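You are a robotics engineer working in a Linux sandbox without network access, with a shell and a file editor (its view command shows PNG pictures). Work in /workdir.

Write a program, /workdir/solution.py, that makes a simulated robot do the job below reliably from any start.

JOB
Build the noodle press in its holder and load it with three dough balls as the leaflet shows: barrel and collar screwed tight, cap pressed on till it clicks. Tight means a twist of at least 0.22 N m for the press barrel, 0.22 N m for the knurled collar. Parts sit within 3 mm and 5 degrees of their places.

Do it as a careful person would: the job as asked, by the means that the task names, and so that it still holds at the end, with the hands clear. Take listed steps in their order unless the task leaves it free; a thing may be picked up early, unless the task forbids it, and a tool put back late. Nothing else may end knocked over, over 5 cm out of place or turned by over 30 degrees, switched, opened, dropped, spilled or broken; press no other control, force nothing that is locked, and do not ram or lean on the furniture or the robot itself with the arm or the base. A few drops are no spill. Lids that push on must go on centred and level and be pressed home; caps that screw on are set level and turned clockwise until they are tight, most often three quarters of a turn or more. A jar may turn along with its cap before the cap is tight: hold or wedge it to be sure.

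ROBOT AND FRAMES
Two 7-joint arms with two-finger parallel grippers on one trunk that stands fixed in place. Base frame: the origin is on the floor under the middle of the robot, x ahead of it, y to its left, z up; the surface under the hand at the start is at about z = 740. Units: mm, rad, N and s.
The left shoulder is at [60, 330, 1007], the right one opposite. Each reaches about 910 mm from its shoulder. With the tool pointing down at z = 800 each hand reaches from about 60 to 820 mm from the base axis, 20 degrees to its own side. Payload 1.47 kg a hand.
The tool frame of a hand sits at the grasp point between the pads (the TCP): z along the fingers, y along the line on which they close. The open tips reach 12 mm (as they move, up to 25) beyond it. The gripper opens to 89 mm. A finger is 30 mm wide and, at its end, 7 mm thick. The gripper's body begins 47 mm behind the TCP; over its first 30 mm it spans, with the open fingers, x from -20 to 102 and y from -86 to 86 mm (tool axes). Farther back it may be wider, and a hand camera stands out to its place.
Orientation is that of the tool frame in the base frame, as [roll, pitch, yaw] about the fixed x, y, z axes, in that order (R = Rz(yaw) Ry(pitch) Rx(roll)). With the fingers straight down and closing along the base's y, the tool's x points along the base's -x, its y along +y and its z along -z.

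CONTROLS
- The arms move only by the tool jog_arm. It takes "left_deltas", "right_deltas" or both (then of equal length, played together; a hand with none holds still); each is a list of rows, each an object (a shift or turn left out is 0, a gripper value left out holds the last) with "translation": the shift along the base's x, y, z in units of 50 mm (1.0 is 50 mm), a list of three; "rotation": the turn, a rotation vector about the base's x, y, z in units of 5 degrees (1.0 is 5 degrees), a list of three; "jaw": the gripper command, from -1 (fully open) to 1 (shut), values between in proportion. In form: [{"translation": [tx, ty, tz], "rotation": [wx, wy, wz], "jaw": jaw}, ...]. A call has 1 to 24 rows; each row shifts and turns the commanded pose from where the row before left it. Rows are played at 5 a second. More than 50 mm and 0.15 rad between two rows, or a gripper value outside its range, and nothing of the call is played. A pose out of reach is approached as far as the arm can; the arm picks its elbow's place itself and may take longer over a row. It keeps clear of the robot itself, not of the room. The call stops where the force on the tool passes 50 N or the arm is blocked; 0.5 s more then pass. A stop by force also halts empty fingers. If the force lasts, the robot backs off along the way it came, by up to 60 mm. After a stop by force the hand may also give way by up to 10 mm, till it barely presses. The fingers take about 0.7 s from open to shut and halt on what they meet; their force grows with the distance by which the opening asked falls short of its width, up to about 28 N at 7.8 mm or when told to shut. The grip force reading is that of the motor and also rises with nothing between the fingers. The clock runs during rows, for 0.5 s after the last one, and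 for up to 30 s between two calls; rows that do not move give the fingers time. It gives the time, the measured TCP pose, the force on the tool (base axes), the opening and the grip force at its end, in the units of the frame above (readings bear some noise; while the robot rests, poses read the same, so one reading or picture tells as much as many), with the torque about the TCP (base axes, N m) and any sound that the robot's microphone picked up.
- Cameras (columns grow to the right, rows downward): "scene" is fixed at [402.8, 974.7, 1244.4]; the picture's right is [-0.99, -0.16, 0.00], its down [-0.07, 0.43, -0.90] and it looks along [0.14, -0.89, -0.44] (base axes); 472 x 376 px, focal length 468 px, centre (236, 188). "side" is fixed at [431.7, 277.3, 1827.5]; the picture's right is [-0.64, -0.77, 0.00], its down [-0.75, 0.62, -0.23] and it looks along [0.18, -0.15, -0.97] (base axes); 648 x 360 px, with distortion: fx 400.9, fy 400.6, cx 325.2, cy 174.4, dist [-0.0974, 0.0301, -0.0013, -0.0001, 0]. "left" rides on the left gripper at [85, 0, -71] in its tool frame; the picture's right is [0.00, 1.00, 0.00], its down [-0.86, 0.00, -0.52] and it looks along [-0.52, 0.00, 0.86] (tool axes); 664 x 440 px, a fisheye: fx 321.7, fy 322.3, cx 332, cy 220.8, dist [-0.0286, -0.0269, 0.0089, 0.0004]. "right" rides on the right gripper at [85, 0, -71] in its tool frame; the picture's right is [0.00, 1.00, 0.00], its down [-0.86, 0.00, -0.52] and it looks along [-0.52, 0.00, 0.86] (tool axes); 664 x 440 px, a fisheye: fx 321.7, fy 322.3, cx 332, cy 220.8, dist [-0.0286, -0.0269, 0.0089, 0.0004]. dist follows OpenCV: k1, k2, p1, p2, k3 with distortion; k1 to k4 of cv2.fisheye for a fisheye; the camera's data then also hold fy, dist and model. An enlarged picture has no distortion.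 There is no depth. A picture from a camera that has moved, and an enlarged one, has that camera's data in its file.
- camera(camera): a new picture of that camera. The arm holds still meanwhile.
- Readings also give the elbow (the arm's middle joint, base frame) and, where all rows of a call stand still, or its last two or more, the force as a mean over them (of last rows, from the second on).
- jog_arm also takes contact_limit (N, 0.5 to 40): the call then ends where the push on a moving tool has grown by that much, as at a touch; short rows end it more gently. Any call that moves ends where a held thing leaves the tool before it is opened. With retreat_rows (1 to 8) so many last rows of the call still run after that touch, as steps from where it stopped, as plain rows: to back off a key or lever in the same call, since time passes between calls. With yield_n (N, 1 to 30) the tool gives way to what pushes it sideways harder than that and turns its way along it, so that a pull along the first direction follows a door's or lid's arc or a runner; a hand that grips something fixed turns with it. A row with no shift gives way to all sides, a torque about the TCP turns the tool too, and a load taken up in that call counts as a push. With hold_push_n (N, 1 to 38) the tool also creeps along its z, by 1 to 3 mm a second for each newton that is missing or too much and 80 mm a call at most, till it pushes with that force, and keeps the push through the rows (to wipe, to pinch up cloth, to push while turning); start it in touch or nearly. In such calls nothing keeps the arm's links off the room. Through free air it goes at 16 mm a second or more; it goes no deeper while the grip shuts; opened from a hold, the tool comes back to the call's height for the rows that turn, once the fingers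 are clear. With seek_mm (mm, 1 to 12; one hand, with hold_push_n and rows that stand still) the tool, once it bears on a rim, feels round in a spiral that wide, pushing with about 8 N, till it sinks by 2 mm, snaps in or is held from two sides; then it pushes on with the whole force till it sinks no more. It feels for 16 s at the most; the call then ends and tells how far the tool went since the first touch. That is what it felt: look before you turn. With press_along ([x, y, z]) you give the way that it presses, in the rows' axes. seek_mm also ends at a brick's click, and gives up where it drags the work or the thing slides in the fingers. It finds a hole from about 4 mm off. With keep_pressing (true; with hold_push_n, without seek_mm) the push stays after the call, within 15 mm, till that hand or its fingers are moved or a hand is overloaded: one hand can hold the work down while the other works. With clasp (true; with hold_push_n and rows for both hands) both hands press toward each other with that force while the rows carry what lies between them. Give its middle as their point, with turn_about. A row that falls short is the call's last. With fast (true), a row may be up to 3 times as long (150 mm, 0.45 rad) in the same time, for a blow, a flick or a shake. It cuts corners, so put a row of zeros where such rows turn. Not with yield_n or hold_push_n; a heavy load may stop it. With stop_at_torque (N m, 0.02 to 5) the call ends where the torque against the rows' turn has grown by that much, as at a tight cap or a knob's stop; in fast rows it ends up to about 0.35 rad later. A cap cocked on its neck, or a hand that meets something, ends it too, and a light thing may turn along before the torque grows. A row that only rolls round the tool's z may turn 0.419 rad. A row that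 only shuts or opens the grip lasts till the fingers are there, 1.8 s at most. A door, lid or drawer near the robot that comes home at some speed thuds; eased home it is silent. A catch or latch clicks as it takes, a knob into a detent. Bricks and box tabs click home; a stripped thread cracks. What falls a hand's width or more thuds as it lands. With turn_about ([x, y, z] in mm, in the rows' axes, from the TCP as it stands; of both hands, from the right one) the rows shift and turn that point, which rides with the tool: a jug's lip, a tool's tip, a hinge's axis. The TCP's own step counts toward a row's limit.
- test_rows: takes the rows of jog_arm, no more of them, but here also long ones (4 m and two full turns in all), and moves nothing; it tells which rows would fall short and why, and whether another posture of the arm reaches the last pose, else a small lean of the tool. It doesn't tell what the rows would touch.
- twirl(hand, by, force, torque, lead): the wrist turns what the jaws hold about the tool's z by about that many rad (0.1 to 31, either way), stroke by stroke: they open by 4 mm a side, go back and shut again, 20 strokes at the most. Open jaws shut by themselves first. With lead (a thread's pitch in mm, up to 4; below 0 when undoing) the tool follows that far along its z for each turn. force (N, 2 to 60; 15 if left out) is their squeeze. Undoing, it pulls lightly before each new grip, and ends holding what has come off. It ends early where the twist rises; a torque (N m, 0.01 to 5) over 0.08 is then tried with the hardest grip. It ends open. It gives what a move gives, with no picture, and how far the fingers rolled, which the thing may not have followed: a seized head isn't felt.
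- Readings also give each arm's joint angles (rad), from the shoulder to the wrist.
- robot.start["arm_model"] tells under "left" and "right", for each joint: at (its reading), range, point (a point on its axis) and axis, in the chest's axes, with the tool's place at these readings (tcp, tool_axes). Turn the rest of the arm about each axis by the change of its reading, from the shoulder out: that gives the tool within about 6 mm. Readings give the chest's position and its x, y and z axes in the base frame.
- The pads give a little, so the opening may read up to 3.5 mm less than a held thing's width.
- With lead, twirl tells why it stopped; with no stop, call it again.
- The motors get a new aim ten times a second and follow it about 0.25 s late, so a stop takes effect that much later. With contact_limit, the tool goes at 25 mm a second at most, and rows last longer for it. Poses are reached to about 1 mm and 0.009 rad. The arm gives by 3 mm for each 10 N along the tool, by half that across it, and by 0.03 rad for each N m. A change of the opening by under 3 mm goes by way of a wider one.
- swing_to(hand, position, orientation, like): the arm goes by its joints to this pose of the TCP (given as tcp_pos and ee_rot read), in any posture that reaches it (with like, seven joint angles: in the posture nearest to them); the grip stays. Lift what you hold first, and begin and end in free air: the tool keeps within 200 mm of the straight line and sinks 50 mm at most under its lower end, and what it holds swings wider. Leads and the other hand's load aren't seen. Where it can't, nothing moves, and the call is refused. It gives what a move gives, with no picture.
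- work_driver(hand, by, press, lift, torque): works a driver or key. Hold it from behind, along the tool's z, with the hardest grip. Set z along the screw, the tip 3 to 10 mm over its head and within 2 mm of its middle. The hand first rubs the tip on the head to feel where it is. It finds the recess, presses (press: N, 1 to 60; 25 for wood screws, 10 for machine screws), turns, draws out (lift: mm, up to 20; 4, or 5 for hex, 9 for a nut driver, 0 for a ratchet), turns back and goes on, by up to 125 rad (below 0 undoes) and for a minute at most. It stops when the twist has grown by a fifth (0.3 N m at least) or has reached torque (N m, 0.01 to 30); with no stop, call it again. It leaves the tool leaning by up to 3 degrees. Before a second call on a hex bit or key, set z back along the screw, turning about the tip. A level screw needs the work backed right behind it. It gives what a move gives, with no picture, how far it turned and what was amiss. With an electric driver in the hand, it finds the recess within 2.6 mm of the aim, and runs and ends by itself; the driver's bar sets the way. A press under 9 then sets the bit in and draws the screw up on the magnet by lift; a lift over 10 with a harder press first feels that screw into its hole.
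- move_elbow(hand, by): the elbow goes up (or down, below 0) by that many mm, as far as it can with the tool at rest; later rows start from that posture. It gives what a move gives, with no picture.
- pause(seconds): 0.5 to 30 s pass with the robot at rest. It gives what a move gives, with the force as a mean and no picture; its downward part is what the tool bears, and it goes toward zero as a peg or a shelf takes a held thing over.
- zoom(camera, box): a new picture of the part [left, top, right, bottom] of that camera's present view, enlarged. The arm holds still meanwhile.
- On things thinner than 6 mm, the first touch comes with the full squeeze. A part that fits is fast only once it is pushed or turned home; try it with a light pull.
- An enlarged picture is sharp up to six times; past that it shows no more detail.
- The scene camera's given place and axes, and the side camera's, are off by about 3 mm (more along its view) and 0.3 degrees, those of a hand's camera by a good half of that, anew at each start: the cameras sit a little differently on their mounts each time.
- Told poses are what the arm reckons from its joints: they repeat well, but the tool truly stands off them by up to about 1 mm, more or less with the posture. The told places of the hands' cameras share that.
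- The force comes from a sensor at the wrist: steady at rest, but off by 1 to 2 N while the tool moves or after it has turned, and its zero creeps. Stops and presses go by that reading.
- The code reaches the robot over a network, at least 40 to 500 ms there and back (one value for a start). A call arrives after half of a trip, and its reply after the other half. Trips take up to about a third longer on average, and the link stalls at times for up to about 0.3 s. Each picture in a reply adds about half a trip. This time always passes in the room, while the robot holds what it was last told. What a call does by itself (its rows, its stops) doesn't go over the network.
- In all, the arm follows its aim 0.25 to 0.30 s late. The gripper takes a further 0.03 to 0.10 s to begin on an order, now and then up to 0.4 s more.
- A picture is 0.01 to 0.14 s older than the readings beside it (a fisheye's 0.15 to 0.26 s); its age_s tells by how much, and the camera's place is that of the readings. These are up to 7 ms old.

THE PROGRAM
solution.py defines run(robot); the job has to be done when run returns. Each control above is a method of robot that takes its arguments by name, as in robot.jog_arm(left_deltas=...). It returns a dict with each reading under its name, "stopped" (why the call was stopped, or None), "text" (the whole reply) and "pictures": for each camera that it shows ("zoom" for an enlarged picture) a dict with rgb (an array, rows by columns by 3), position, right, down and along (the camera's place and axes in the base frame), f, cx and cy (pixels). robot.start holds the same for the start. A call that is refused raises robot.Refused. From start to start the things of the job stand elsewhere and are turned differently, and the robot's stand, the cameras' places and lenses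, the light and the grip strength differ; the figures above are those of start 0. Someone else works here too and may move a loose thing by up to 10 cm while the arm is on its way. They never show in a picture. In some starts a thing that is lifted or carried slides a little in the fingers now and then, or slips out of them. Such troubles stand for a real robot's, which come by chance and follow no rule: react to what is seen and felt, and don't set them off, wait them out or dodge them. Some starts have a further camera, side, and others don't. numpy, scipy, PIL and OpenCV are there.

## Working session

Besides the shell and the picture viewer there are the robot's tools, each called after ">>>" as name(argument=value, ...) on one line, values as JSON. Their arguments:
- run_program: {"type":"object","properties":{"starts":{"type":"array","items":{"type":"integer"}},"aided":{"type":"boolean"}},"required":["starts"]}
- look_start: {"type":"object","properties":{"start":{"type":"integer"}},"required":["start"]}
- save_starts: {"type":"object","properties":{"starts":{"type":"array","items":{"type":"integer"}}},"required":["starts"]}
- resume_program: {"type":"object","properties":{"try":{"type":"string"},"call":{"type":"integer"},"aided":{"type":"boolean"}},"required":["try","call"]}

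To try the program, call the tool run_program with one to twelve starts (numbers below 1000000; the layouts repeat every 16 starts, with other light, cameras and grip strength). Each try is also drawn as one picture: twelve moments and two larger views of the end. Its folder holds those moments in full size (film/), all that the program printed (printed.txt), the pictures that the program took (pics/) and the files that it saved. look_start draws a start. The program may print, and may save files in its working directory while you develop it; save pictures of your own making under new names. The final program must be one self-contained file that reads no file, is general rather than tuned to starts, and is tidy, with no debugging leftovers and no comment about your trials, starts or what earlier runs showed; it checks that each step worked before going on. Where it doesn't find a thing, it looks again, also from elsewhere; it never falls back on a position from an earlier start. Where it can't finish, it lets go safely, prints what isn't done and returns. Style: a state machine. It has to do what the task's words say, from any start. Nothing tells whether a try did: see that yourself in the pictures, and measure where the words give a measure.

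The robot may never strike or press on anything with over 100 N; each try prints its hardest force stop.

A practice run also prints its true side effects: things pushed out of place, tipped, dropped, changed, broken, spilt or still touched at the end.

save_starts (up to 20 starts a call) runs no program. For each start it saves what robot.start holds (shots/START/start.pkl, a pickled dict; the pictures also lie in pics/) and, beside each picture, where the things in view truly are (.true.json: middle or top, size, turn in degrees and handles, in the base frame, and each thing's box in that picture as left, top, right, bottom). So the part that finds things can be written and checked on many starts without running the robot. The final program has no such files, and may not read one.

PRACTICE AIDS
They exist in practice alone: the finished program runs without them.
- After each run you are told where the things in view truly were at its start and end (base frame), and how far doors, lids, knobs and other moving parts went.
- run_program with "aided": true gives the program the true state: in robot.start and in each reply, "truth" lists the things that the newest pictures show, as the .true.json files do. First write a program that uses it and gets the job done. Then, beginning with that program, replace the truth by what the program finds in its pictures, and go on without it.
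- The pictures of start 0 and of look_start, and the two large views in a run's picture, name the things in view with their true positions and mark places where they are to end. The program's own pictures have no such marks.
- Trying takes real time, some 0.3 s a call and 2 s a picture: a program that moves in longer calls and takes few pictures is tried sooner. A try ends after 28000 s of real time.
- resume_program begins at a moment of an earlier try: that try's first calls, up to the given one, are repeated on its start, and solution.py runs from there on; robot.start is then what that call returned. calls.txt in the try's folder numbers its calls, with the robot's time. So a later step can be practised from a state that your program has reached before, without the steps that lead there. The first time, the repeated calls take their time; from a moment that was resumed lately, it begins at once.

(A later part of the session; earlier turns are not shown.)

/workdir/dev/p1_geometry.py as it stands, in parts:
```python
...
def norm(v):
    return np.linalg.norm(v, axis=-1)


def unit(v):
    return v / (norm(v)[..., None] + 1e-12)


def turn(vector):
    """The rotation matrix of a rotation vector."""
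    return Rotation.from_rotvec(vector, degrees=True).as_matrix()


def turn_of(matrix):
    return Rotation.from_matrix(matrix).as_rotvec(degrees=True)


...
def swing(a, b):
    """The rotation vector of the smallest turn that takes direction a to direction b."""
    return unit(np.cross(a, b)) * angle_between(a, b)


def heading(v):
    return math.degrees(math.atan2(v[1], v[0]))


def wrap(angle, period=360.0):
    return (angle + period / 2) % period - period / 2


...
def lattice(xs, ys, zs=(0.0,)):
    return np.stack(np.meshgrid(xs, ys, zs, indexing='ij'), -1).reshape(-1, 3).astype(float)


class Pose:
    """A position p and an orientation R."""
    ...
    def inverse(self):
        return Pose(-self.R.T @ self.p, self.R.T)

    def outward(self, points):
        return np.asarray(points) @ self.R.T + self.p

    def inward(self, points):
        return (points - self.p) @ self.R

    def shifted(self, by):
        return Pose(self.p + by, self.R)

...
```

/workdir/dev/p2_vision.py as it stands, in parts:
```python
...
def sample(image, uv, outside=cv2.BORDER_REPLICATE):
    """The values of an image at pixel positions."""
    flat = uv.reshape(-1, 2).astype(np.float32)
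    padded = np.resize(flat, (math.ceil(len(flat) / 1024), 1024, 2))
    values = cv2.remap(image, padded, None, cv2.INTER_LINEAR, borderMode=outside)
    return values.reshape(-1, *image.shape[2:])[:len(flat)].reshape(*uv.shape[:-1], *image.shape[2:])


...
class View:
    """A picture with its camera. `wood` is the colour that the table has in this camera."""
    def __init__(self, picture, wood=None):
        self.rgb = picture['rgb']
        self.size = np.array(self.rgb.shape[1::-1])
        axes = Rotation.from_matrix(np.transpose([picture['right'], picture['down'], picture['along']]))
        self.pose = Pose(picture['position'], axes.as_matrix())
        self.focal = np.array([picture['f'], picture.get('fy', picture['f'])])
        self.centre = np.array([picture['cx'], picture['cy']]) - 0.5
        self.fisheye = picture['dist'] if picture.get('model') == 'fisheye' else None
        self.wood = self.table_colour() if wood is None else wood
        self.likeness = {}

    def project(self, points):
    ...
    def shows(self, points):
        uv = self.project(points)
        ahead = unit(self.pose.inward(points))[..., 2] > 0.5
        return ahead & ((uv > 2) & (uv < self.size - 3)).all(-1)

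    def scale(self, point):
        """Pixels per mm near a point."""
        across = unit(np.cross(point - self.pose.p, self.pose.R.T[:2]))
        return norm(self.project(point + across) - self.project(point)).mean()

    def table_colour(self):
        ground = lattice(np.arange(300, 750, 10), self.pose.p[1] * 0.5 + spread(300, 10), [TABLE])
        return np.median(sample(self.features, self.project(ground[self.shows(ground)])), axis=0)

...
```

View /workdir/pics/m1.png

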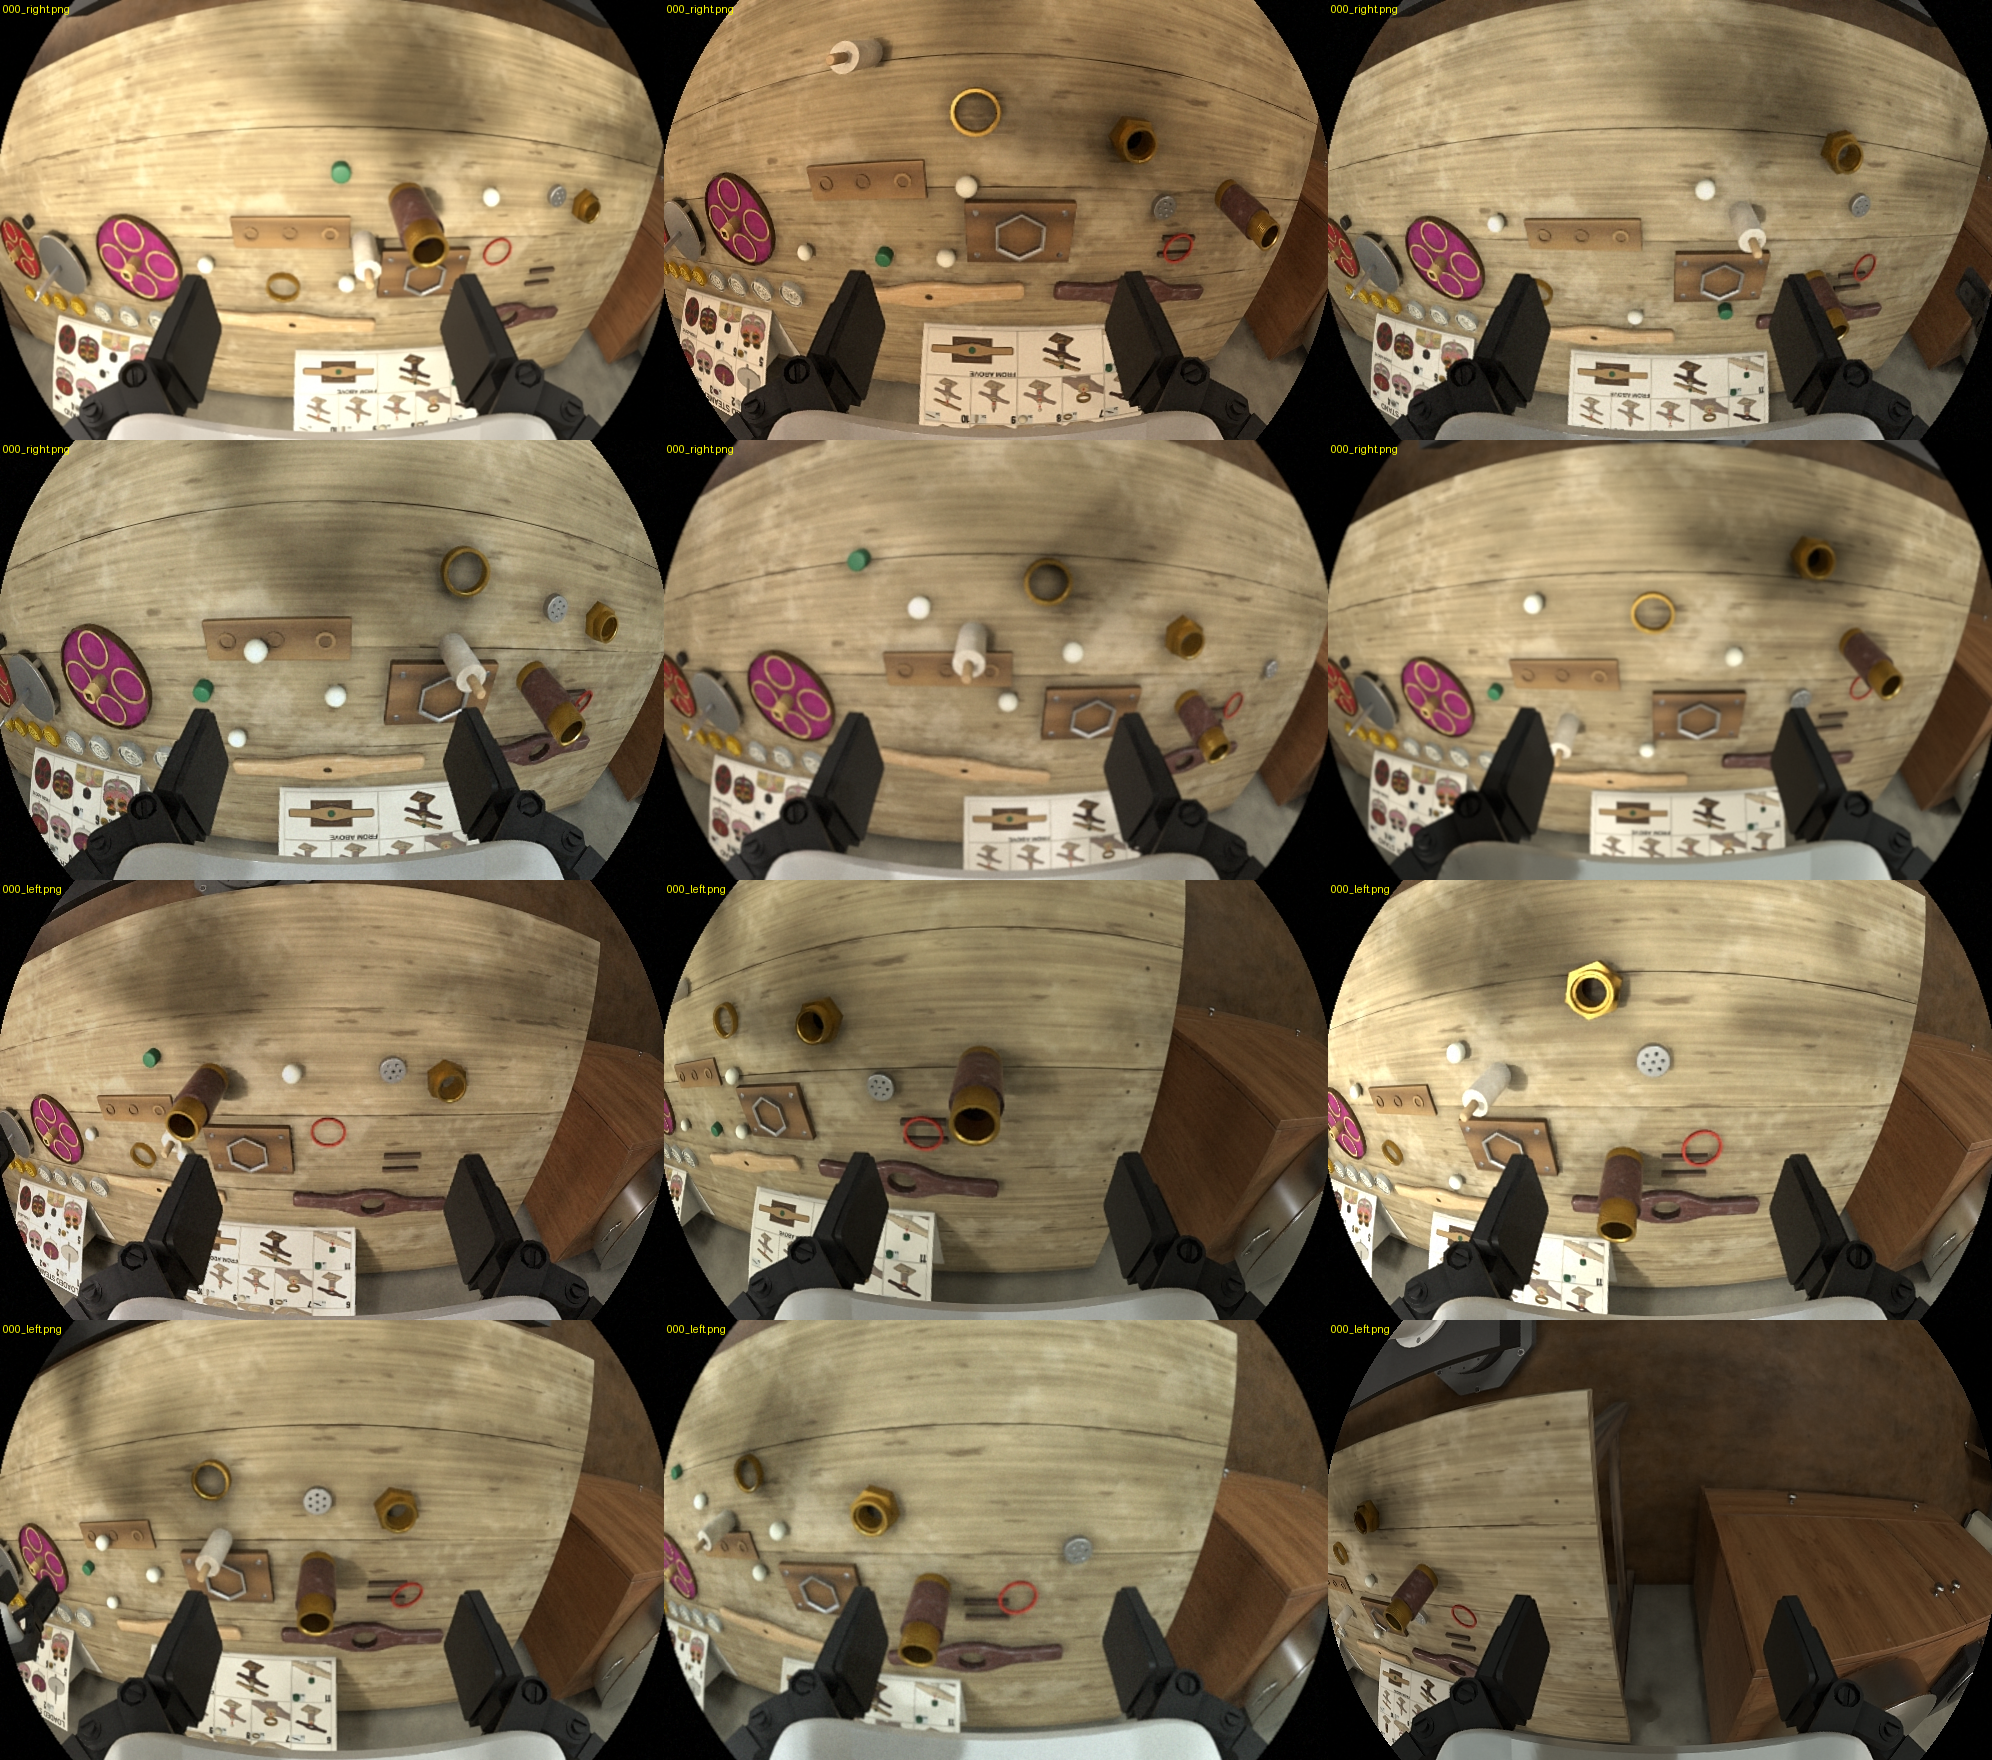

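```bash
cd /workdir/dev && python3 - <<'E'
s=open('p2_vision.py').read()
s=s.replace('''        self.wood = self.table_colour() if wood is None else wood
        self.likeness = {}
''','''        self.wood = wood
        self.uncovered = np.ones(self.rgb.shape[:2], np.uint8)
        self.likeness = {}
''')
s=s.replace('''        ahead = unit(self.pose.inward(points))[..., 2] > 0.5
        return ahead & ((uv > 2) & (uv < self.size - 3)).all(-1)
''','''        ahead = unit(self.pose.inward(points))[..., 2] > 0.5
        return ahead & ((uv > 2) & (uv < self.size - 3)).all(-1) & (sample(self.uncovered, uv) > 0)

    def cover(self, corners):
        """Leaves out the part of the picture that a convex thing with these corners takes up."""
        cv2.fillConvexPoly(self.uncovered, cv2.convexHull(self.project(corners).astype(np.int32)), 0)
''')
open('p2_vision.py','w').write(s)
E
cat > p3_arm.py <<'E'
# -------------------------------------------------------------------------------------------- arms
# A stance is a tool pose as (x, y, z, lean about x, lean about y, yaw). Its yaw counts whole turns too,
# so that the straight way between two stances keeps the wrist within its range.

OPEN = 88.8
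DOWN = np.diag([-1.0, 1.0, -1.0])
WRIST_BEHIND, WRIST_ASIDE, ARM_SHORTEST, ARM_LONGEST = 247.0, 76.0, 220.0, 641.0


class Trouble(Exception):
    """A step did not go as planned."""


def tip(opening):
    """How far the finger tips reach beyond the TCP."""
    return math.sqrt(55 ** 2 - (opening / 2 - 8.9) ** 2) - 30


@lru_cache(maxsize=None)
def hand_boxes(opening):
    """The hand as boxes in the tool frame, each (lowest corner, highest corner). Its camera sees the first eight."""
    inner, end = opening / 2, tip(opening)
    links = min(86, inner + 52)
    boxes = [((-15, inner, end - 14), (15, inner + 8, end)), ((-15, inner, end - 44), (15, inner + 13, end - 14)),
             ((-15, inner, -47), (15, inner + 30, end - 44))]
    boxes += [((x0, -y1, z0), (x1, -y0, z1)) for (x0, y0, z0), (x1, y1, z1) in boxes]
    boxes += [((-18, -links, -90), (18, links, -47)), ((-31, -52, -77), (31, 52, -47)),
              ((-38, -54, -150), (38, 54, -77)), ((-58, -28, -122), (-33, 28, -80)),
              ((70, -15, -104), (111, 15, -63)), ((30, -15, -128), (85, 15, -85))]
    return np.array(boxes, float)


@lru_cache(maxsize=None)
def hand_corners(opening):
    return np.array([lattice(*box.T) for box in hand_boxes(opening)])


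def pose_at(stance):
    return Pose(stance[:3], turn([*stance[3:5], 0]) @ turn(stance[5] * Z) @ DOWN)


def steps_along(stances, length, angle):
    """Stances along a path, without its first, no farther apart than that length and that angle."""
    steps = []
    for a, b in itertools.pairwise(stances):
        change = b - a
        count = math.ceil(max(norm(change[:3]) / length, (norm(change[3:5]) + abs(change[5])) / angle, 1))
        steps.extend(np.linspace(a, b, count + 1)[1:])
    return steps


class Arm:
    """One arm with its gripper and its camera."""

    def __init__(self, robot, name):
        self.robot, self.name, self.reading = robot, name, robot.start
        self.side = 1 if name == 'left' else -1
        self.shoulder = robot.start['chest position'] + np.array([60, 330 * self.side, 0])
        self.lens = View(robot.camera(camera=name)['pictures'][name])
        self.lens.pose = self.pose.inverse() * self.lens.pose
        self.lens_error = np.zeros(3)       # where the camera truly sits, from its told place, in the tool frame
        self.wood = None
        self.heard = ''

    def call(self, control, **arguments):
        self.reading = getattr(self.robot, control)(**arguments)
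        self.heard += ''.join(line for line in self.reading['text'].splitlines() if line.startswith('heard'))
        return self.reading

    def read(self, what):
        return np.array(self.reading[f'{self.name}_{what}'], float)

    @property
    def pose(self):
        return Pose(self.read('tcp_pos'), Rotation.from_euler('xyz', self.read('ee_rot')).as_matrix())

    @property
    def opening(self):
        return float(self.read('opening'))

    @property
    def stance(self):
        return self.stance_of(self.pose, 180 + math.degrees(self.read('joint angles')[6]))

    def bearing(self, pose):
        return heading(pose.p - WRIST_BEHIND * pose.axis - self.shoulder)

    def stance_of(self, pose, twist=170.0):
        """The stance of a pose, with the wrist as near to that twist as may be."""
        lean = swing(-Z, pose.axis)
        near = self.bearing(pose) + self.side * twist
        return np.array([*pose.p, *lean[:2], near + wrap(heading(turn(-lean) @ pose.R @ -X) - near)])

    def twist(self, stance):
        """How far the wrist is turned from having its camera face the shoulder."""
        return self.side * (stance[5] - self.bearing(pose_at(stance)))

    def upright(self, point, twist=30.0):
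        """The stance with the fingers straight down at a point."""
        return np.array([*point, 0, 0, heading(point - self.shoulder) + self.side * twist])

    def wrist(self, pose):
        """Where the forearm ends."""
        behind = pose.p - WRIST_BEHIND * pose.axis
        return behind + WRIST_ASIDE * unit(np.cross(np.cross(pose.axis, self.shoulder - behind), pose.axis))

    def reaches(self, pose):
        return ARM_SHORTEST < norm(self.wrist(pose) - self.shoulder) < ARM_LONGEST

    def rows(self, stances, length, angle):
        poses = [self.pose, *map(pose_at, steps_along([self.stance, *stances], length, angle))]
        return [{'translation': list((b.p - a.p) / 50), 'rotation': list(turn_of(b.R @ a.R.T) / 5)}
                for a, b in itertools.pairwise(poses)]

    def jog(self, rows, **options):
        """Plays rows; tells whether all of them were played."""
        return not any(self.call('jog_arm', **{f'{self.name}_deltas': rows[i:i + 24]}, **options)['stopped']
                       for i in range(0, len(rows), 24))

    def travel(self, stances):
        """Goes through free air."""
        if not self.jog(self.rows(stances, 30, 8)):
            raise Trouble(f'the {self.name} arm stopped on its way: {self.reading["stopped"]}')
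        missed = self.pose.inverse() * pose_at(stances[-1])
        if norm(missed.p) > 6 or norm(turn_of(missed.R)) > 3:
            raise Trouble(f'the {self.name} arm fell short of its aim')

    def creep(self, goal, limit=6.0, step=5.0):
        """Goes slowly to a pose nearby and halts at a touch; tells whether it got there."""
        return self.jog(self.rows([self.stance_of(goal, self.twist(self.stance))], step, 3), contact_limit=limit)

    def settle(self, goal):
        """Goes exactly to a pose nearby; tells whether the way was free."""
        for _ in range(4):
            missed = self.pose.inverse() * goal
            if norm(missed.p * (1, 1, 0.5)) < 0.4 and norm(turn_of(missed.R)) < 0.3:
                break
            if not self.creep(goal):
                return False
        return True

    def open_to(self, opening):
        self.jog([{'jaw': 1 - 2 * min(opening, OPEN) / OPEN}, {}])

    def view_of(self, picture):
        view = View(picture, self.wood)
        view.pose = view.pose.shifted(self.pose.R @ self.lens_error)
        for corners in hand_corners(round(self.opening))[:8]:
            view.cover(self.pose.outward(corners))
        return view

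    def look(self):
        return self.view_of(self.robot.camera(camera=self.name)['pictures'][self.name])

    def zoom(self, points, margin):
        """An enlarged view of the points with a margin round them."""
        local = self.pose.inward(points)
        uv = self.lens.project(local)
        margin *= self.lens.scale(local.mean(0))
        low = np.clip(uv.min(0) - margin, 0, self.lens.size - 40)
        high = np.clip(uv.max(0) + margin, low + 40, self.lens.size)
        return self.view_of(self.robot.zoom(camera=self.name, box=[int(v) for v in (*low, *high)])['pictures']['zoom'])


E
cat > build.sh <<'E'
#!/bin/sh
cd /workdir/dev; cat p[0-9]_*.py "$@" > ../solution.py; python3 -m py_compile ../solution.py; rm -rf ../__pycache__
E
chmod +x build.sh
cat > collect.py <<'E'
import pickle
def run(robot):
    arms=[Arm(robot,n) for n in ('left','right')]
    log=[]; truth={}
    def park(a): a.travel([a.upright(np.array([270,450*a.side,1060.]))])
    oz,oc=robot.zoom,robot.camera
    for a in arms: park(a)
    T=robot.camera(camera='scene')['truth']
    for a in arms:
        for i,(x,y,z,yaw) in enumerate([(420,300,1060,0),(480,0,1060,0),(580,200,1000,0)]):
            a.travel([np.array([x,y*a.side,z,0,0,yaw*1.])])
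            print(a.name,i,round(a.twist(a.stance)),a.reading[a.name+'_joint angles'][6])
            r=robot.camera(camera=a.name); log.append(('wide',a.name,i,a.reading,r['pictures'][a.name],r['truth']))
            if i==2:
                for t in T:
                    if t['centre'][1]*a.side>0:
                        sv=a.view_of; a.view_of=lambda p:p
                        h=np.array(t['size'])/2
                        p=a.zoom(Pose(t['centre'],turn(t['yaw']*Z)).outward(lattice(*np.transpose([-h,h]))),8); a.view_of=sv
                        log.append(('zoom',a.name,i,a.reading,p,t))
        park(a)
    pickle.dump((log,T),open('log.pkl','wb'))
E
./build.sh collect.py
```

```text
(no output)
```

>>> run_program(starts=[0,2,3,4,5,6,7,8,9,10,11,12], aided=true)

```text
start 0: the program ran to its end; ended at 36 s after 31 calls; force stops 0; side effects: none; picture: runs/014_start0/film.png
truly, at the start (base frame, mm): six-sided die ring middle [510.0, 435.0, 757.0], turned 161.0 degrees; seven-hole die middle [494.0, 349.0, 747.0], turned -22.0 degrees; rubber seal middle [610.0, 256.0, 742.0], turned 73.0 degrees; dark handle yoke middle [779.0, 342.0, 749.0], turned -95.0 degrees; stiff dough ball middle [498.0, 205.0, 754.0], turned 47.0 degrees; stiff dough ball middle [658.0, -8.0, 754.0], turned -22.0 degrees; stiff dough ball middle [624.0, -241.0, 754.0], turned 53.0 degrees; plunger peg middle [581.0, 16.0, 792.0], turned 62.0 degrees; pale plunger bar middle [764.0, -105.0, 748.0], turned -93.0 degrees; press barrel middle [512.0, 76.0, 803.0], turned 90.0 degrees; knurled collar middle [675.0, -115.0, 747.0], turned -86.0 degrees; plunger cap middle [466.0, -20.0, 750.0], turned -102.0 degrees
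truly, at the end (base frame, mm): six-sided die ring middle [510.0, 435.0, 757.0], turned 161.0 degrees; seven-hole die middle [494.0, 349.0, 747.0], turned -22.0 degrees; rubber seal middle [610.0, 256.0, 742.0], turned 73.0 degrees; dark handle yoke middle [779.0, 342.0, 749.0], turned -95.0 degrees; stiff dough ball middle [498.0, 205.0, 754.0], turned 47.0 degrees; stiff dough ball middle [658.0, -8.0, 754.0], turned -22.0 degrees; stiff dough ball middle [624.0, -241.0, 754.0], turned 53.0 degrees; plunger peg middle [581.0, 16.0, 792.0], turned 62.0 degrees; pale plunger bar middle [764.0, -105.0, 748.0], turned -93.0 degrees; press barrel middle [512.0, 76.0, 803.0], turned 90.0 degrees; knurled collar middle [675.0, -115.0, 747.0], turned -86.0 degrees; plunger cap middle [466.0, -20.0, 750.0], turned -102.0 degrees
left 0 5 -2.677
left 1 38 -2.587
left 2 14 -3.053
right 0 5 -2.873
right 1 38 -2.499
right 2 14 -2.944

start 2: the program ran to its end; ended at 43 s after 32 calls; force stops 0; side effects: none; picture: runs/014_start2/film.png
truly, at the start (base frame, mm): six-sided die ring middle [544.0, 260.0, 757.0], turned -103.0 degrees; seven-hole die middle [564.0, 183.0, 747.0], turned -63.0 degrees; rubber seal middle [588.0, 400.0, 742.0], turned 96.0 degrees; dark handle yoke middle [769.0, 278.0, 749.0], turned -90.0 degrees; stiff dough ball middle [631.0, -96.0, 754.0], turned -165.0 degrees; stiff dough ball middle [465.0, 112.0, 754.0], turned -91.0 degrees; stiff dough ball middle [474.0, 18.0, 754.0], turned 141.0 degrees; plunger peg middle [534.0, 49.0, 792.0], turned -24.0 degrees; pale plunger bar middle [766.0, -65.0, 748.0], turned -98.0 degrees; press barrel middle [498.0, 455.0, 803.0], turned 132.0 degrees; knurled collar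 middle [400.0, 52.0, 747.0], turned 11.0 degrees; plunger cap middle [393.0, -59.0, 750.0], turned -34.0 degrees
truly, at the end (base frame, mm): six-sided die ring middle [544.0, 260.0, 757.0], turned -103.0 degrees; seven-hole die middle [564.0, 183.0, 747.0], turned -63.0 degrees; rubber seal middle [588.0, 400.0, 742.0], turned 96.0 degrees; dark handle yoke middle [769.0, 278.0, 749.0], turned -90.0 degrees; stiff dough ball middle [631.0, -96.0, 754.0], turned -165.0 degrees; stiff dough ball middle [465.0, 112.0, 754.0], turned -91.0 degrees; stiff dough ball middle [474.0, 18.0, 754.0], turned 141.0 degrees; plunger peg middle [534.0, 49.0, 792.0], turned -24.0 degrees; pale plunger bar middle [766.0, -65.0, 748.0], turned -98.0 degrees; press barrel middle [498.0, 455.0, 803.0], turned 132.0 degrees; knurled collar middle [400.0, 52.0, 747.0], turned 11.0 degrees; plunger cap middle [393.0, -59.0, 750.0], turned -34.0 degrees
left 0 5 -2.581
left 1 38 -2.649
left 2 14 -3.056
right 0 5 -2.934
right 1 38 -2.48
right 2 14 -2.92

start 3: the program ran to its end; ended at 34 s after 31 calls; force stops 0; side effects: none; picture: runs/014_start3/film.png
truly, at the start (base frame, mm): six-sided die ring middle [453.0, 12.0, 757.0], turned 1.0 degrees; seven-hole die middle [551.0, 85.0, 747.0], turned -159.0 degrees; rubber seal middle [625.0, 135.0, 752.0], turned 90.0 degrees; dark handle yoke middle [722.0, 86.0, 749.0], turned -96.0 degrees; stiff dough ball middle [635.0, -482.0, 754.0], turned 174.0 degrees; stiff dough ball middle [636.0, -236.0, 754.0], turned 51.0 degrees; stiff dough ball middle [522.0, -201.0, 754.0], turned 50.0 degrees; plunger peg middle [345.0, -316.0, 792.0], turned 71.0 degrees; pale plunger bar middle [718.0, -272.0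, 748.0], turned -85.0 degrees; press barrel middle [528.0, 217.0, 803.0], turned -44.0 degrees; knurled collar middle [427.0, -188.0, 747.0], turned -32.0 degrees; plunger cap middle [640.0, -334.0, 750.0], turned -97.0 degrees
truly, at the end (base frame, mm): six-sided die ring middle [453.0, 12.0, 757.0], turned 1.0 degrees; seven-hole die middle [551.0, 85.0, 747.0], turned -159.0 degrees; rubber seal middle [625.0, 135.0, 752.0], turned 90.0 degrees; dark handle yoke middle [722.0, 86.0, 749.0], turned -96.0 degrees; stiff dough ball middle [635.0, -482.0, 754.0], turned 174.0 degrees; stiff dough ball middle [636.0, -236.0, 754.0], turned 51.0 degrees; stiff dough ball middle [522.0, -201.0, 754.0], turned 50.0 degrees; plunger peg middle [345.0, -316.0, 792.0], turned 71.0 degrees; pale plunger bar middle [718.0, -272.0, 748.0], turned -85.0 degrees; press barrel middle [528.0, 217.0, 803.0], turned -44.0 degrees; knurled collar middle [427.0, -188.0, 747.0], turned -32.0 degrees; plunger cap middle [640.0, -334.0, 750.0], turned -97.0 degrees
left 0 5 -2.611
left 1 38 -2.627
left 2 14 -3.061
right 0 5 -2.506
right 1 38 -2.716
right 2 14 -3.067

start 4: the program ran to its end; ended at 36 s after 31 calls; force stops 0; side effects: none; picture: runs/014_start4/film.png
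truly, at the start (base frame, mm): six-sided die ring middle [423.0, 229.0, 757.0], turned 78.0 degrees; seven-hole die middle [509.0, 292.0, 747.0], turned 159.0 degrees; rubber seal middle [641.0, 358.0, 748.0], turned 91.0 degrees; dark handle yoke middle [764.0, 310.0, 749.0], turned -91.0 degrees; stiff dough ball middle [540.0, -281.0, 754.0], turned -26.0 degrees; stiff dough ball middle [487.0, 32.0, 754.0], turned -16.0 degrees; stiff dough ball middle [732.0, -71.0, 754.0], turned 52.0 degrees; plunger peg middle [527.0, 88.0, 792.0], turned 178.0 degrees; pale plunger bar middle [798.0, -155.0, 748.0], turned -88.0 degrees; press barrel middle [672.0, 248.0, 803.0], turned 117.0 degrees; knurled collar middle [688.0, -246.0, 747.0], turned 105.0 degrees; plunger cap middle [725.0, 88.0, 750.0], turned 37.0 degrees
truly, at the end (base frame, mm): six-sided die ring middle [423.0, 229.0, 757.0], turned 78.0 degrees; seven-hole die middle [509.0, 292.0, 747.0], turned 159.0 degrees; rubber seal middle [641.0, 358.0, 748.0], turned 91.0 degrees; dark handle yoke middle [764.0, 310.0, 749.0], turned -91.0 degrees; stiff dough ball middle [540.0, -281.0, 754.0], turned -26.0 degrees; stiff dough ball middle [487.0, 32.0, 754.0], turned -16.0 degrees; stiff dough ball middle [732.0, -71.0, 754.0], turned 52.0 degrees; plunger peg middle [527.0, 88.0, 792.0], turned 178.0 degrees; pale plunger bar middle [798.0, -155.0, 748.0], turned -88.0 degrees; press barrel middle [672.0, 248.0, 803.0], turned 117.0 degrees; knurled collar middle [688.0, -246.0, 747.0], turned 105.0 degrees; plunger cap middle [725.0, 88.0, 750.0], turned 37.0 degrees
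left 0 5 -2.487
left 1 38 -2.731
left 2 14 -3.06
right 0 5 -2.878
right 1 38 -2.498
right 2 14 -2.943

start 5: the program ran to its end; ended at 40 s after 31 calls; force stops 0; side effects: none; picture: runs/014_start5/film.png
truly, at the start (base frame, mm): six-sided die ring middle [473.0, 233.0, 757.0], turned -69.0 degrees; seven-hole die middle [461.0, 123.0, 747.0], turned 60.0 degrees; rubber seal middle [632.0, 270.0, 749.0], turned 75.0 degrees; dark handle yoke middle [735.0, 204.0, 749.0], turned -93.0 degrees; stiff dough ball middle [521.0, -266.0, 762.0], turned 48.0 degrees; stiff dough ball middle [592.0, -173.0, 754.0], turned -79.0 degrees; stiff dough ball middle [672.0, -318.0, 754.0], turned 88.0 degrees; plunger peg middle [525.0, -28.0, 792.0], turned 146.0 degrees; pale plunger bar middle [738.0, -185.0, 748.0], turned -87.0 degrees; press barrel middle [576.0, 121.0, 803.0], turned -129.0 degrees; knurled collar middle [426.0, -27.0, 747.0], turned 38.0 degrees; plunger cap middle [589.0, -353.0, 750.0], turned 114.0 degrees
truly, at the end (base frame, mm): six-sided die ring middle [473.0, 233.0, 757.0], turned -69.0 degrees; seven-hole die middle [461.0, 123.0, 747.0], turned 60.0 degrees; rubber seal middle [632.0, 270.0, 749.0], turned 75.0 degrees; dark handle yoke middle [735.0, 204.0, 749.0], turned -93.0 degrees; stiff dough ball middle [521.0, -266.0, 762.0], turned 48.0 degrees; stiff dough ball middle [592.0, -173.0, 754.0], turned -79.0 degrees; stiff dough ball middle [672.0, -318.0, 754.0], turned 88.0 degrees; plunger peg middle [525.0, -28.0, 792.0], turned 146.0 degrees; pale plunger bar middle [738.0, -185.0, 748.0], turned -87.0 degrees; press barrel middle [576.0, 121.0, 803.0], turned -129.0 degrees; knurled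 collar middle [426.0, -27.0, 747.0], turned 38.0 degrees; plunger cap middle [589.0, -353.0, 750.0], turned 114.0 degrees
left 0 5 -2.677
left 1 38 -2.599
left 2 14 -3.053
right 0 5 -2.538
right 1 38 -2.681
right 2 14 -3.063

start 6: the program ran to its end; ended at 43 s after 32 calls; force stops 0; side effects: none; picture: runs/014_start6/film.png
truly, at the start (base frame, mm): six-sided die ring middle [536.0, 211.0, 757.0], turned 171.0 degrees; seven-hole die middle [454.0, 367.0, 747.0], turned 46.0 degrees; rubber seal middle [625.0, 366.0, 742.0], turned 89.0 degrees; dark handle yoke middle [787.0, 358.0, 749.0], turned -92.0 degrees; stiff dough ball middle [708.0, 277.0, 754.0], turned 23.0 degrees; stiff dough ball middle [680.0, -244.0, 754.0], turned 137.0 degrees; stiff dough ball middle [522.0, -6.0, 754.0], turned -61.0 degrees; plunger peg middle [685.0, -157.0, 792.0], turned 61.0 degrees; pale plunger bar middle [792.0, -32.0, 748.0], turned 80.0 degrees; press barrel middle [628.0, 282.0, 803.0], turned -75.0 degrees; knurled collar middle [436.0, -104.0, 747.0], turned 156.0 degrees; plunger cap middle [673.0, -50.0, 750.0], turned 7.0 degrees
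truly, at the end (base frame, mm): six-sided die ring middle [536.0, 211.0, 757.0], turned 171.0 degrees; seven-hole die middle [454.0, 367.0, 747.0], turned 46.0 degrees; rubber seal middle [625.0, 366.0, 742.0], turned 89.0 degrees; dark handle yoke middle [787.0, 358.0, 749.0], turned -92.0 degrees; stiff dough ball middle [708.0, 277.0, 754.0], turned 23.0 degrees; stiff dough ball middle [680.0, -244.0, 754.0], turned 137.0 degrees; stiff dough ball middle [522.0, -6.0, 754.0], turned -61.0 degrees; plunger peg middle [685.0, -157.0, 792.0], turned 61.0 degrees; pale plunger bar middle [792.0, -32.0, 748.0], turned 80.0 degrees; press barrel middle [628.0, 282.0, 803.0], turned -75.0 degrees; knurled collar middle [436.0, -104.0, 747.0], turned 156.0 degrees; plunger cap middle [673.0, -50.0, 750.0], turned 7.0 degrees
left 0 5 -2.782
left 1 38 -2.529
left 2 14 -2.997
right 0 5 -2.927
right 1 38 -2.473
right 2 14 -2.927

start 7: the program ran to its end; ended at 39 s after 33 calls; force stops 0; side effects: none; picture: runs/014_start7/film.png
truly, at the start (base frame, mm): six-sided die ring middle [360.0, 261.0, 757.0], turned -122.0 degrees; seven-hole die middle [538.0, 302.0, 747.0], turned -98.0 degrees; rubber seal middle [588.0, 402.0, 749.0], turned 90.0 degrees; dark handle yoke middle [723.0, 233.0, 749.0], turned 88.0 degrees; stiff dough ball middle [441.0, -72.0, 754.0], turned 90.0 degrees; stiff dough ball middle [384.0, -212.0, 754.0], turned -37.0 degrees; stiff dough ball middle [526.0, 148.0, 754.0], turned -40.0 degrees; plunger peg middle [592.0, -210.0, 792.0], turned 120.0 degrees; pale plunger bar middle [688.0, -104.0, 748.0], turned -93.0 degrees; press barrel middle [626.0, 286.0, 803.0], turned -118.0 degrees; knurled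 collar middle [595.0, -60.0, 747.0], turned -111.0 degrees; plunger cap middle [464.0, 195.0, 750.0], turned -164.0 degrees; press leaflet middle [911.0, 167.0, 873.0], turned -90.0 degrees
truly, at the end (base frame, mm): six-sided die ring middle [360.0, 261.0, 757.0], turned -122.0 degrees; seven-hole die middle [538.0, 302.0, 747.0], turned -98.0 degrees; rubber seal middle [588.0, 402.0, 749.0], turned 90.0 degrees; dark handle yoke middle [723.0, 233.0, 749.0], turned 88.0 degrees; stiff dough ball middle [441.0, -72.0, 754.0], turned 90.0 degrees; stiff dough ball middle [384.0, -212.0, 754.0], turned -37.0 degrees; stiff dough ball middle [526.0, 148.0, 754.0], turned -40.0 degrees; plunger peg middle [592.0, -210.0, 792.0], turned 120.0 degrees; pale plunger bar middle [688.0, -104.0, 748.0], turned -93.0 degrees; press barrel middle [626.0, 286.0, 803.0], turned -118.0 degrees; knurled collar middle [595.0, -60.0, 747.0], turned -111.0 degrees; plunger cap middle [464.0, 195.0, 750.0], turned -164.0 degrees; purple lined steaming tray middle [580.0, -395.0, 765.0], turned -96.0 degrees
left 0 5 -2.686
left 1 38 -2.583
left 2 14 -3.051
right 0 5 -3.019
right 1 38 -2.44
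right 2 14 -2.892

start 8: the program ran to its end; ended at 47 s after 32 calls; force stops 0; side effects: none; picture: runs/014_start8/film.png
truly, at the start (base frame, mm): six-sided die ring middle [550.0, 242.0, 757.0], turned 115.0 degrees; seven-hole die middle [451.0, 365.0, 747.0], turned -150.0 degrees; rubber seal middle [604.0, 449.0, 742.0], turned 67.0 degrees; dark handle yoke middle [782.0, 373.0, 749.0], turned -93.0 degrees; stiff dough ball middle [679.0, -53.0, 754.0], turned 143.0 degrees; stiff dough ball middle [413.0, 98.0, 754.0], turned -177.0 degrees; stiff dough ball middle [528.0, 146.0, 754.0], turned -103.0 degrees; plunger peg middle [671.0, 39.0, 792.0], turned 179.0 degrees; pale plunger bar middle [782.0, -8.0, 748.0], turned -90.0 degrees; press barrel middle [684.0, 340.0, 803.0], turned -108.0 degrees; knurled collar middle [447.0, 191.0, 747.0], turned -75.0 degrees; plunger cap middle [687.0, -131.0, 750.0], turned 108.0 degrees
truly, at the end (base frame, mm): six-sided die ring middle [550.0, 242.0, 757.0], turned 115.0 degrees; seven-hole die middle [451.0, 365.0, 747.0], turned -150.0 degrees; rubber seal middle [604.0, 449.0, 742.0], turned 67.0 degrees; dark handle yoke middle [782.0, 373.0, 749.0], turned -93.0 degrees; stiff dough ball middle [679.0, -53.0, 754.0], turned 143.0 degrees; stiff dough ball middle [413.0, 98.0, 754.0], turned -177.0 degrees; stiff dough ball middle [528.0, 146.0, 754.0], turned -103.0 degrees; plunger peg middle [671.0, 39.0, 792.0], turned 179.0 degrees; pale plunger bar middle [782.0, -8.0, 748.0], turned -90.0 degrees; press barrel middle [684.0, 340.0, 803.0], turned -108.0 degrees; knurled collar middle [447.0, 191.0, 747.0], turned -75.0 degrees; plunger cap middle [687.0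, -131.0, 750.0], turned 108.0 degrees
left 0 5 -2.946
left 1 39 -2.464
left 2 14 -2.925
right 0 5 -2.92
right 1 38 -2.489
right 2 14 -2.927

start 9: the program ran to its end; ended at 43 s after 32 calls; force stops 0; side effects: none; picture: runs/014_start9/film.png
truly, at the start (base frame, mm): six-sided die ring middle [558.0, 246.0, 757.0], turned -140.0 degrees; seven-hole die middle [617.0, 506.0, 747.0], turned -76.0 degrees; rubber seal middle [699.0, 430.0, 748.0], turned 75.0 degrees; dark handle yoke middle [837.0, 358.0, 749.0], turned -85.0 degrees; stiff dough ball middle [664.0, -10.0, 754.0], turned 119.0 degrees; stiff dough ball middle [583.0, 74.0, 754.0], turned 136.0 degrees; stiff dough ball middle [520.0, -121.0, 754.0], turned -27.0 degrees; plunger peg middle [563.0, -57.0, 792.0], turned -132.0 degrees; pale plunger bar middle [821.0, -82.0, 748.0], turned 79.0 degrees; press barrel middle [688.0, 306.0, 803.0], turned 75.0 degrees; knurled collar middle [489.0, 35.0, 747.0], turned -162.0 degrees; plunger cap middle [453.0, -195.0, 750.0], turned -141.0 degrees
truly, at the end (base frame, mm): six-sided die ring middle [558.0, 246.0, 757.0], turned -140.0 degrees; seven-hole die middle [617.0, 506.0, 747.0], turned -76.0 degrees; rubber seal middle [699.0, 430.0, 748.0], turned 75.0 degrees; dark handle yoke middle [837.0, 358.0, 749.0], turned -85.0 degrees; stiff dough ball middle [664.0, -10.0, 754.0], turned 119.0 degrees; stiff dough ball middle [583.0, 74.0, 754.0], turned 136.0 degrees; stiff dough ball middle [520.0, -121.0, 754.0], turned -27.0 degrees; plunger peg middle [563.0, -57.0, 792.0], turned -132.0 degrees; pale plunger bar middle [821.0, -82.0, 748.0], turned 79.0 degrees; press barrel middle [688.0, 306.0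, 803.0], turned 75.0 degrees; knurled collar middle [489.0, 35.0, 747.0], turned -162.0 degrees; plunger cap middle [453.0, -195.0, 750.0], turned -141.0 degrees
left 0 5 -2.84
left 1 38 -2.508
left 2 14 -2.96
right 0 5 -2.929
right 1 38 -2.484
right 2 14 -2.925

start 10: the program ran to its end; ended at 46 s after 32 calls; force stops 0; side effects: none; picture: runs/014_start10/film.png
truly, at the start (base frame, mm): six-sided die ring middle [483.0, 177.0, 757.0], turned 10.0 degrees; seven-hole die middle [543.0, 303.0, 747.0], turned 56.0 degrees; rubber seal middle [624.0, 283.0, 752.0], turned 97.0 degrees; dark handle yoke middle [743.0, 198.0, 749.0], turned -93.0 degrees; stiff dough ball middle [334.0, -218.0, 754.0], turned 97.0 degrees; stiff dough ball middle [531.0, -156.0, 762.0], turned 72.0 degrees; stiff dough ball middle [618.0, -195.0, 754.0], turned 159.0 degrees; plunger peg middle [464.0, -169.0, 792.0], turned -76.0 degrees; pale plunger bar middle [738.0, -182.0, 748.0], turned 91.0 degrees; press barrel middle [630.0, 140.0, 803.0], turned 39.0 degrees; knurled collar middle [449.0, -19.0, 747.0], turned 144.0 degrees; plunger cap middle [581.0, -104.0, 750.0], turned -66.0 degrees
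truly, at the end (base frame, mm): six-sided die ring middle [483.0, 177.0, 757.0], turned 10.0 degrees; seven-hole die middle [543.0, 303.0, 747.0], turned 56.0 degrees; rubber seal middle [624.0, 283.0, 752.0], turned 97.0 degrees; dark handle yoke middle [743.0, 198.0, 749.0], turned -93.0 degrees; stiff dough ball middle [334.0, -218.0, 754.0], turned 97.0 degrees; stiff dough ball middle [531.0, -156.0, 762.0], turned 72.0 degrees; stiff dough ball middle [618.0, -195.0, 754.0], turned 159.0 degrees; plunger peg middle [464.0, -169.0, 792.0], turned -76.0 degrees; pale plunger bar middle [738.0, -182.0, 748.0], turned 91.0 degrees; press barrel middle [630.0, 140.0, 803.0], turned 39.0 degrees; knurled collar middle [449.0, -19.0, 747.0], turned 144.0 degrees; plunger cap middle [581.0, -104.0, 750.0], turned -66.0 degrees; purple lined steaming tray middle [580.0, -495.0, 765.0], turned -96.0 degrees
left 0 4 -2.684
left 1 38 -2.587
left 2 14 -3.054
right 0 5 -2.944
right 1 38 -2.477
right 2 14 -2.922

start 11: the program ran to its end; ended at 35 s after 32 calls; force stops 0; side effects: none; picture: runs/014_start11/film.png
truly, at the start (base frame, mm): six-sided die ring middle [403.0, 126.0, 757.0], turned -87.0 degrees; seven-hole die middle [520.0, 351.0, 747.0], turned -158.0 degrees; rubber seal middle [611.0, 247.0, 742.0], turned 78.0 degrees; dark handle yoke middle [731.0, 273.0, 749.0], turned -94.0 degrees; stiff dough ball middle [368.0, -20.0, 754.0], turned -63.0 degrees; stiff dough ball middle [608.0, -266.0, 754.0], turned -35.0 degrees; stiff dough ball middle [514.0, -300.0, 754.0], turned 44.0 degrees; plunger peg middle [494.0, 69.0, 792.0], turned -19.0 degrees; pale plunger bar middle [713.0, -83.0, 748.0], turned -94.0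 degrees; press barrel middle [428.0, 212.0, 803.0], turned 108.0 degrees; knurled collar middle [621.0, -142.0, 747.0], turned 72.0 degrees; plunger cap middle [628.0, -27.0, 750.0], turned 172.0 degrees
truly, at the end (base frame, mm): six-sided die ring middle [403.0, 126.0, 757.0], turned -87.0 degrees; seven-hole die middle [520.0, 351.0, 747.0], turned -158.0 degrees; rubber seal middle [611.0, 247.0, 742.0], turned 78.0 degrees; dark handle yoke middle [731.0, 273.0, 749.0], turned -94.0 degrees; stiff dough ball middle [368.0, -20.0, 754.0], turned -63.0 degrees; stiff dough ball middle [608.0, -266.0, 754.0], turned -35.0 degrees; stiff dough ball middle [514.0, -300.0, 754.0], turned 44.0 degrees; plunger peg middle [494.0, 69.0, 792.0], turned -19.0 degrees; pale plunger bar middle [713.0, -83.0, 748.0], turned -94.0 degrees; press barrel middle [428.0, 212.0, 803.0], turned 108.0 degrees; knurled collar middle [621.0, -142.0, 747.0], turned 72.0 degrees; plunger cap middle [628.0, -27.0, 750.0], turned 172.0 degrees; purple lined steaming tray middle [580.0, -445.0, 765.0], turned -96.0 degrees
left 0 5 -2.896
left 1 38 -2.492
left 2 14 -2.946
right 0 5 -2.937
right 1 38 -2.47
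right 2 14 -2.923

start 12: the program ran to its end; ended at 39 s after 31 calls; force stops 0; side effects: none; picture: runs/014_start12/film.png
truly, at the start (base frame, mm): six-sided die ring middle [430.0, 173.0, 757.0], turned -123.0 degrees; seven-hole die middle [471.0, -15.0, 747.0], turned 89.0 degrees; rubber seal middle [530.0, 147.0, 742.0], turned 113.0 degrees; dark handle yoke middle [717.0, 155.0, 749.0], turned -90.0 degrees; stiff dough ball middle [498.0, -376.0, 754.0], turned 19.0 degrees; stiff dough ball middle [535.0, 70.0, 754.0], turned 171.0 degrees; stiff dough ball middle [479.0, -70.0, 754.0], turned 155.0 degrees; plunger peg middle [587.0, -282.0, 792.0], turned 117.0 degrees; pale plunger bar middle [727.0, -186.0, 748.0], turned 81.0 degrees; press barrel middle [493.0, 302.0, 803.0], turned 124.0 degrees; knurled collar middle [400.0, -211.0, 747.0], turned 12.0 degrees; plunger cap middle [611.0, -214.0, 750.0], turned -168.0 degrees
truly, at the end (base frame, mm): six-sided die ring middle [430.0, 173.0, 757.0], turned -123.0 degrees; seven-hole die middle [471.0, -15.0, 747.0], turned 89.0 degrees; rubber seal middle [530.0, 147.0, 742.0], turned 113.0 degrees; dark handle yoke middle [717.0, 155.0, 749.0], turned -90.0 degrees; stiff dough ball middle [498.0, -376.0, 754.0], turned 19.0 degrees; stiff dough ball middle [535.0, 70.0, 754.0], turned 171.0 degrees; stiff dough ball middle [479.0, -70.0, 754.0], turned 155.0 degrees; plunger peg middle [587.0, -282.0, 792.0], turned 117.0 degrees; pale plunger bar middle [727.0, -186.0, 748.0], turned 81.0 degrees; press barrel middle [493.0, 302.0, 803.0], turned 124.0 degrees; knurled collar middle [400.0, -211.0, 747.0], turned 12.0 degrees; plunger cap middle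 [611.0, -214.0, 750.0], turned -168.0 degrees
left 0 5 -2.676
left 1 38 -2.592
left 2 14 -3.061
right 0 5 -2.925
right 1 39 -2.473
right 2 14 -2.93
```

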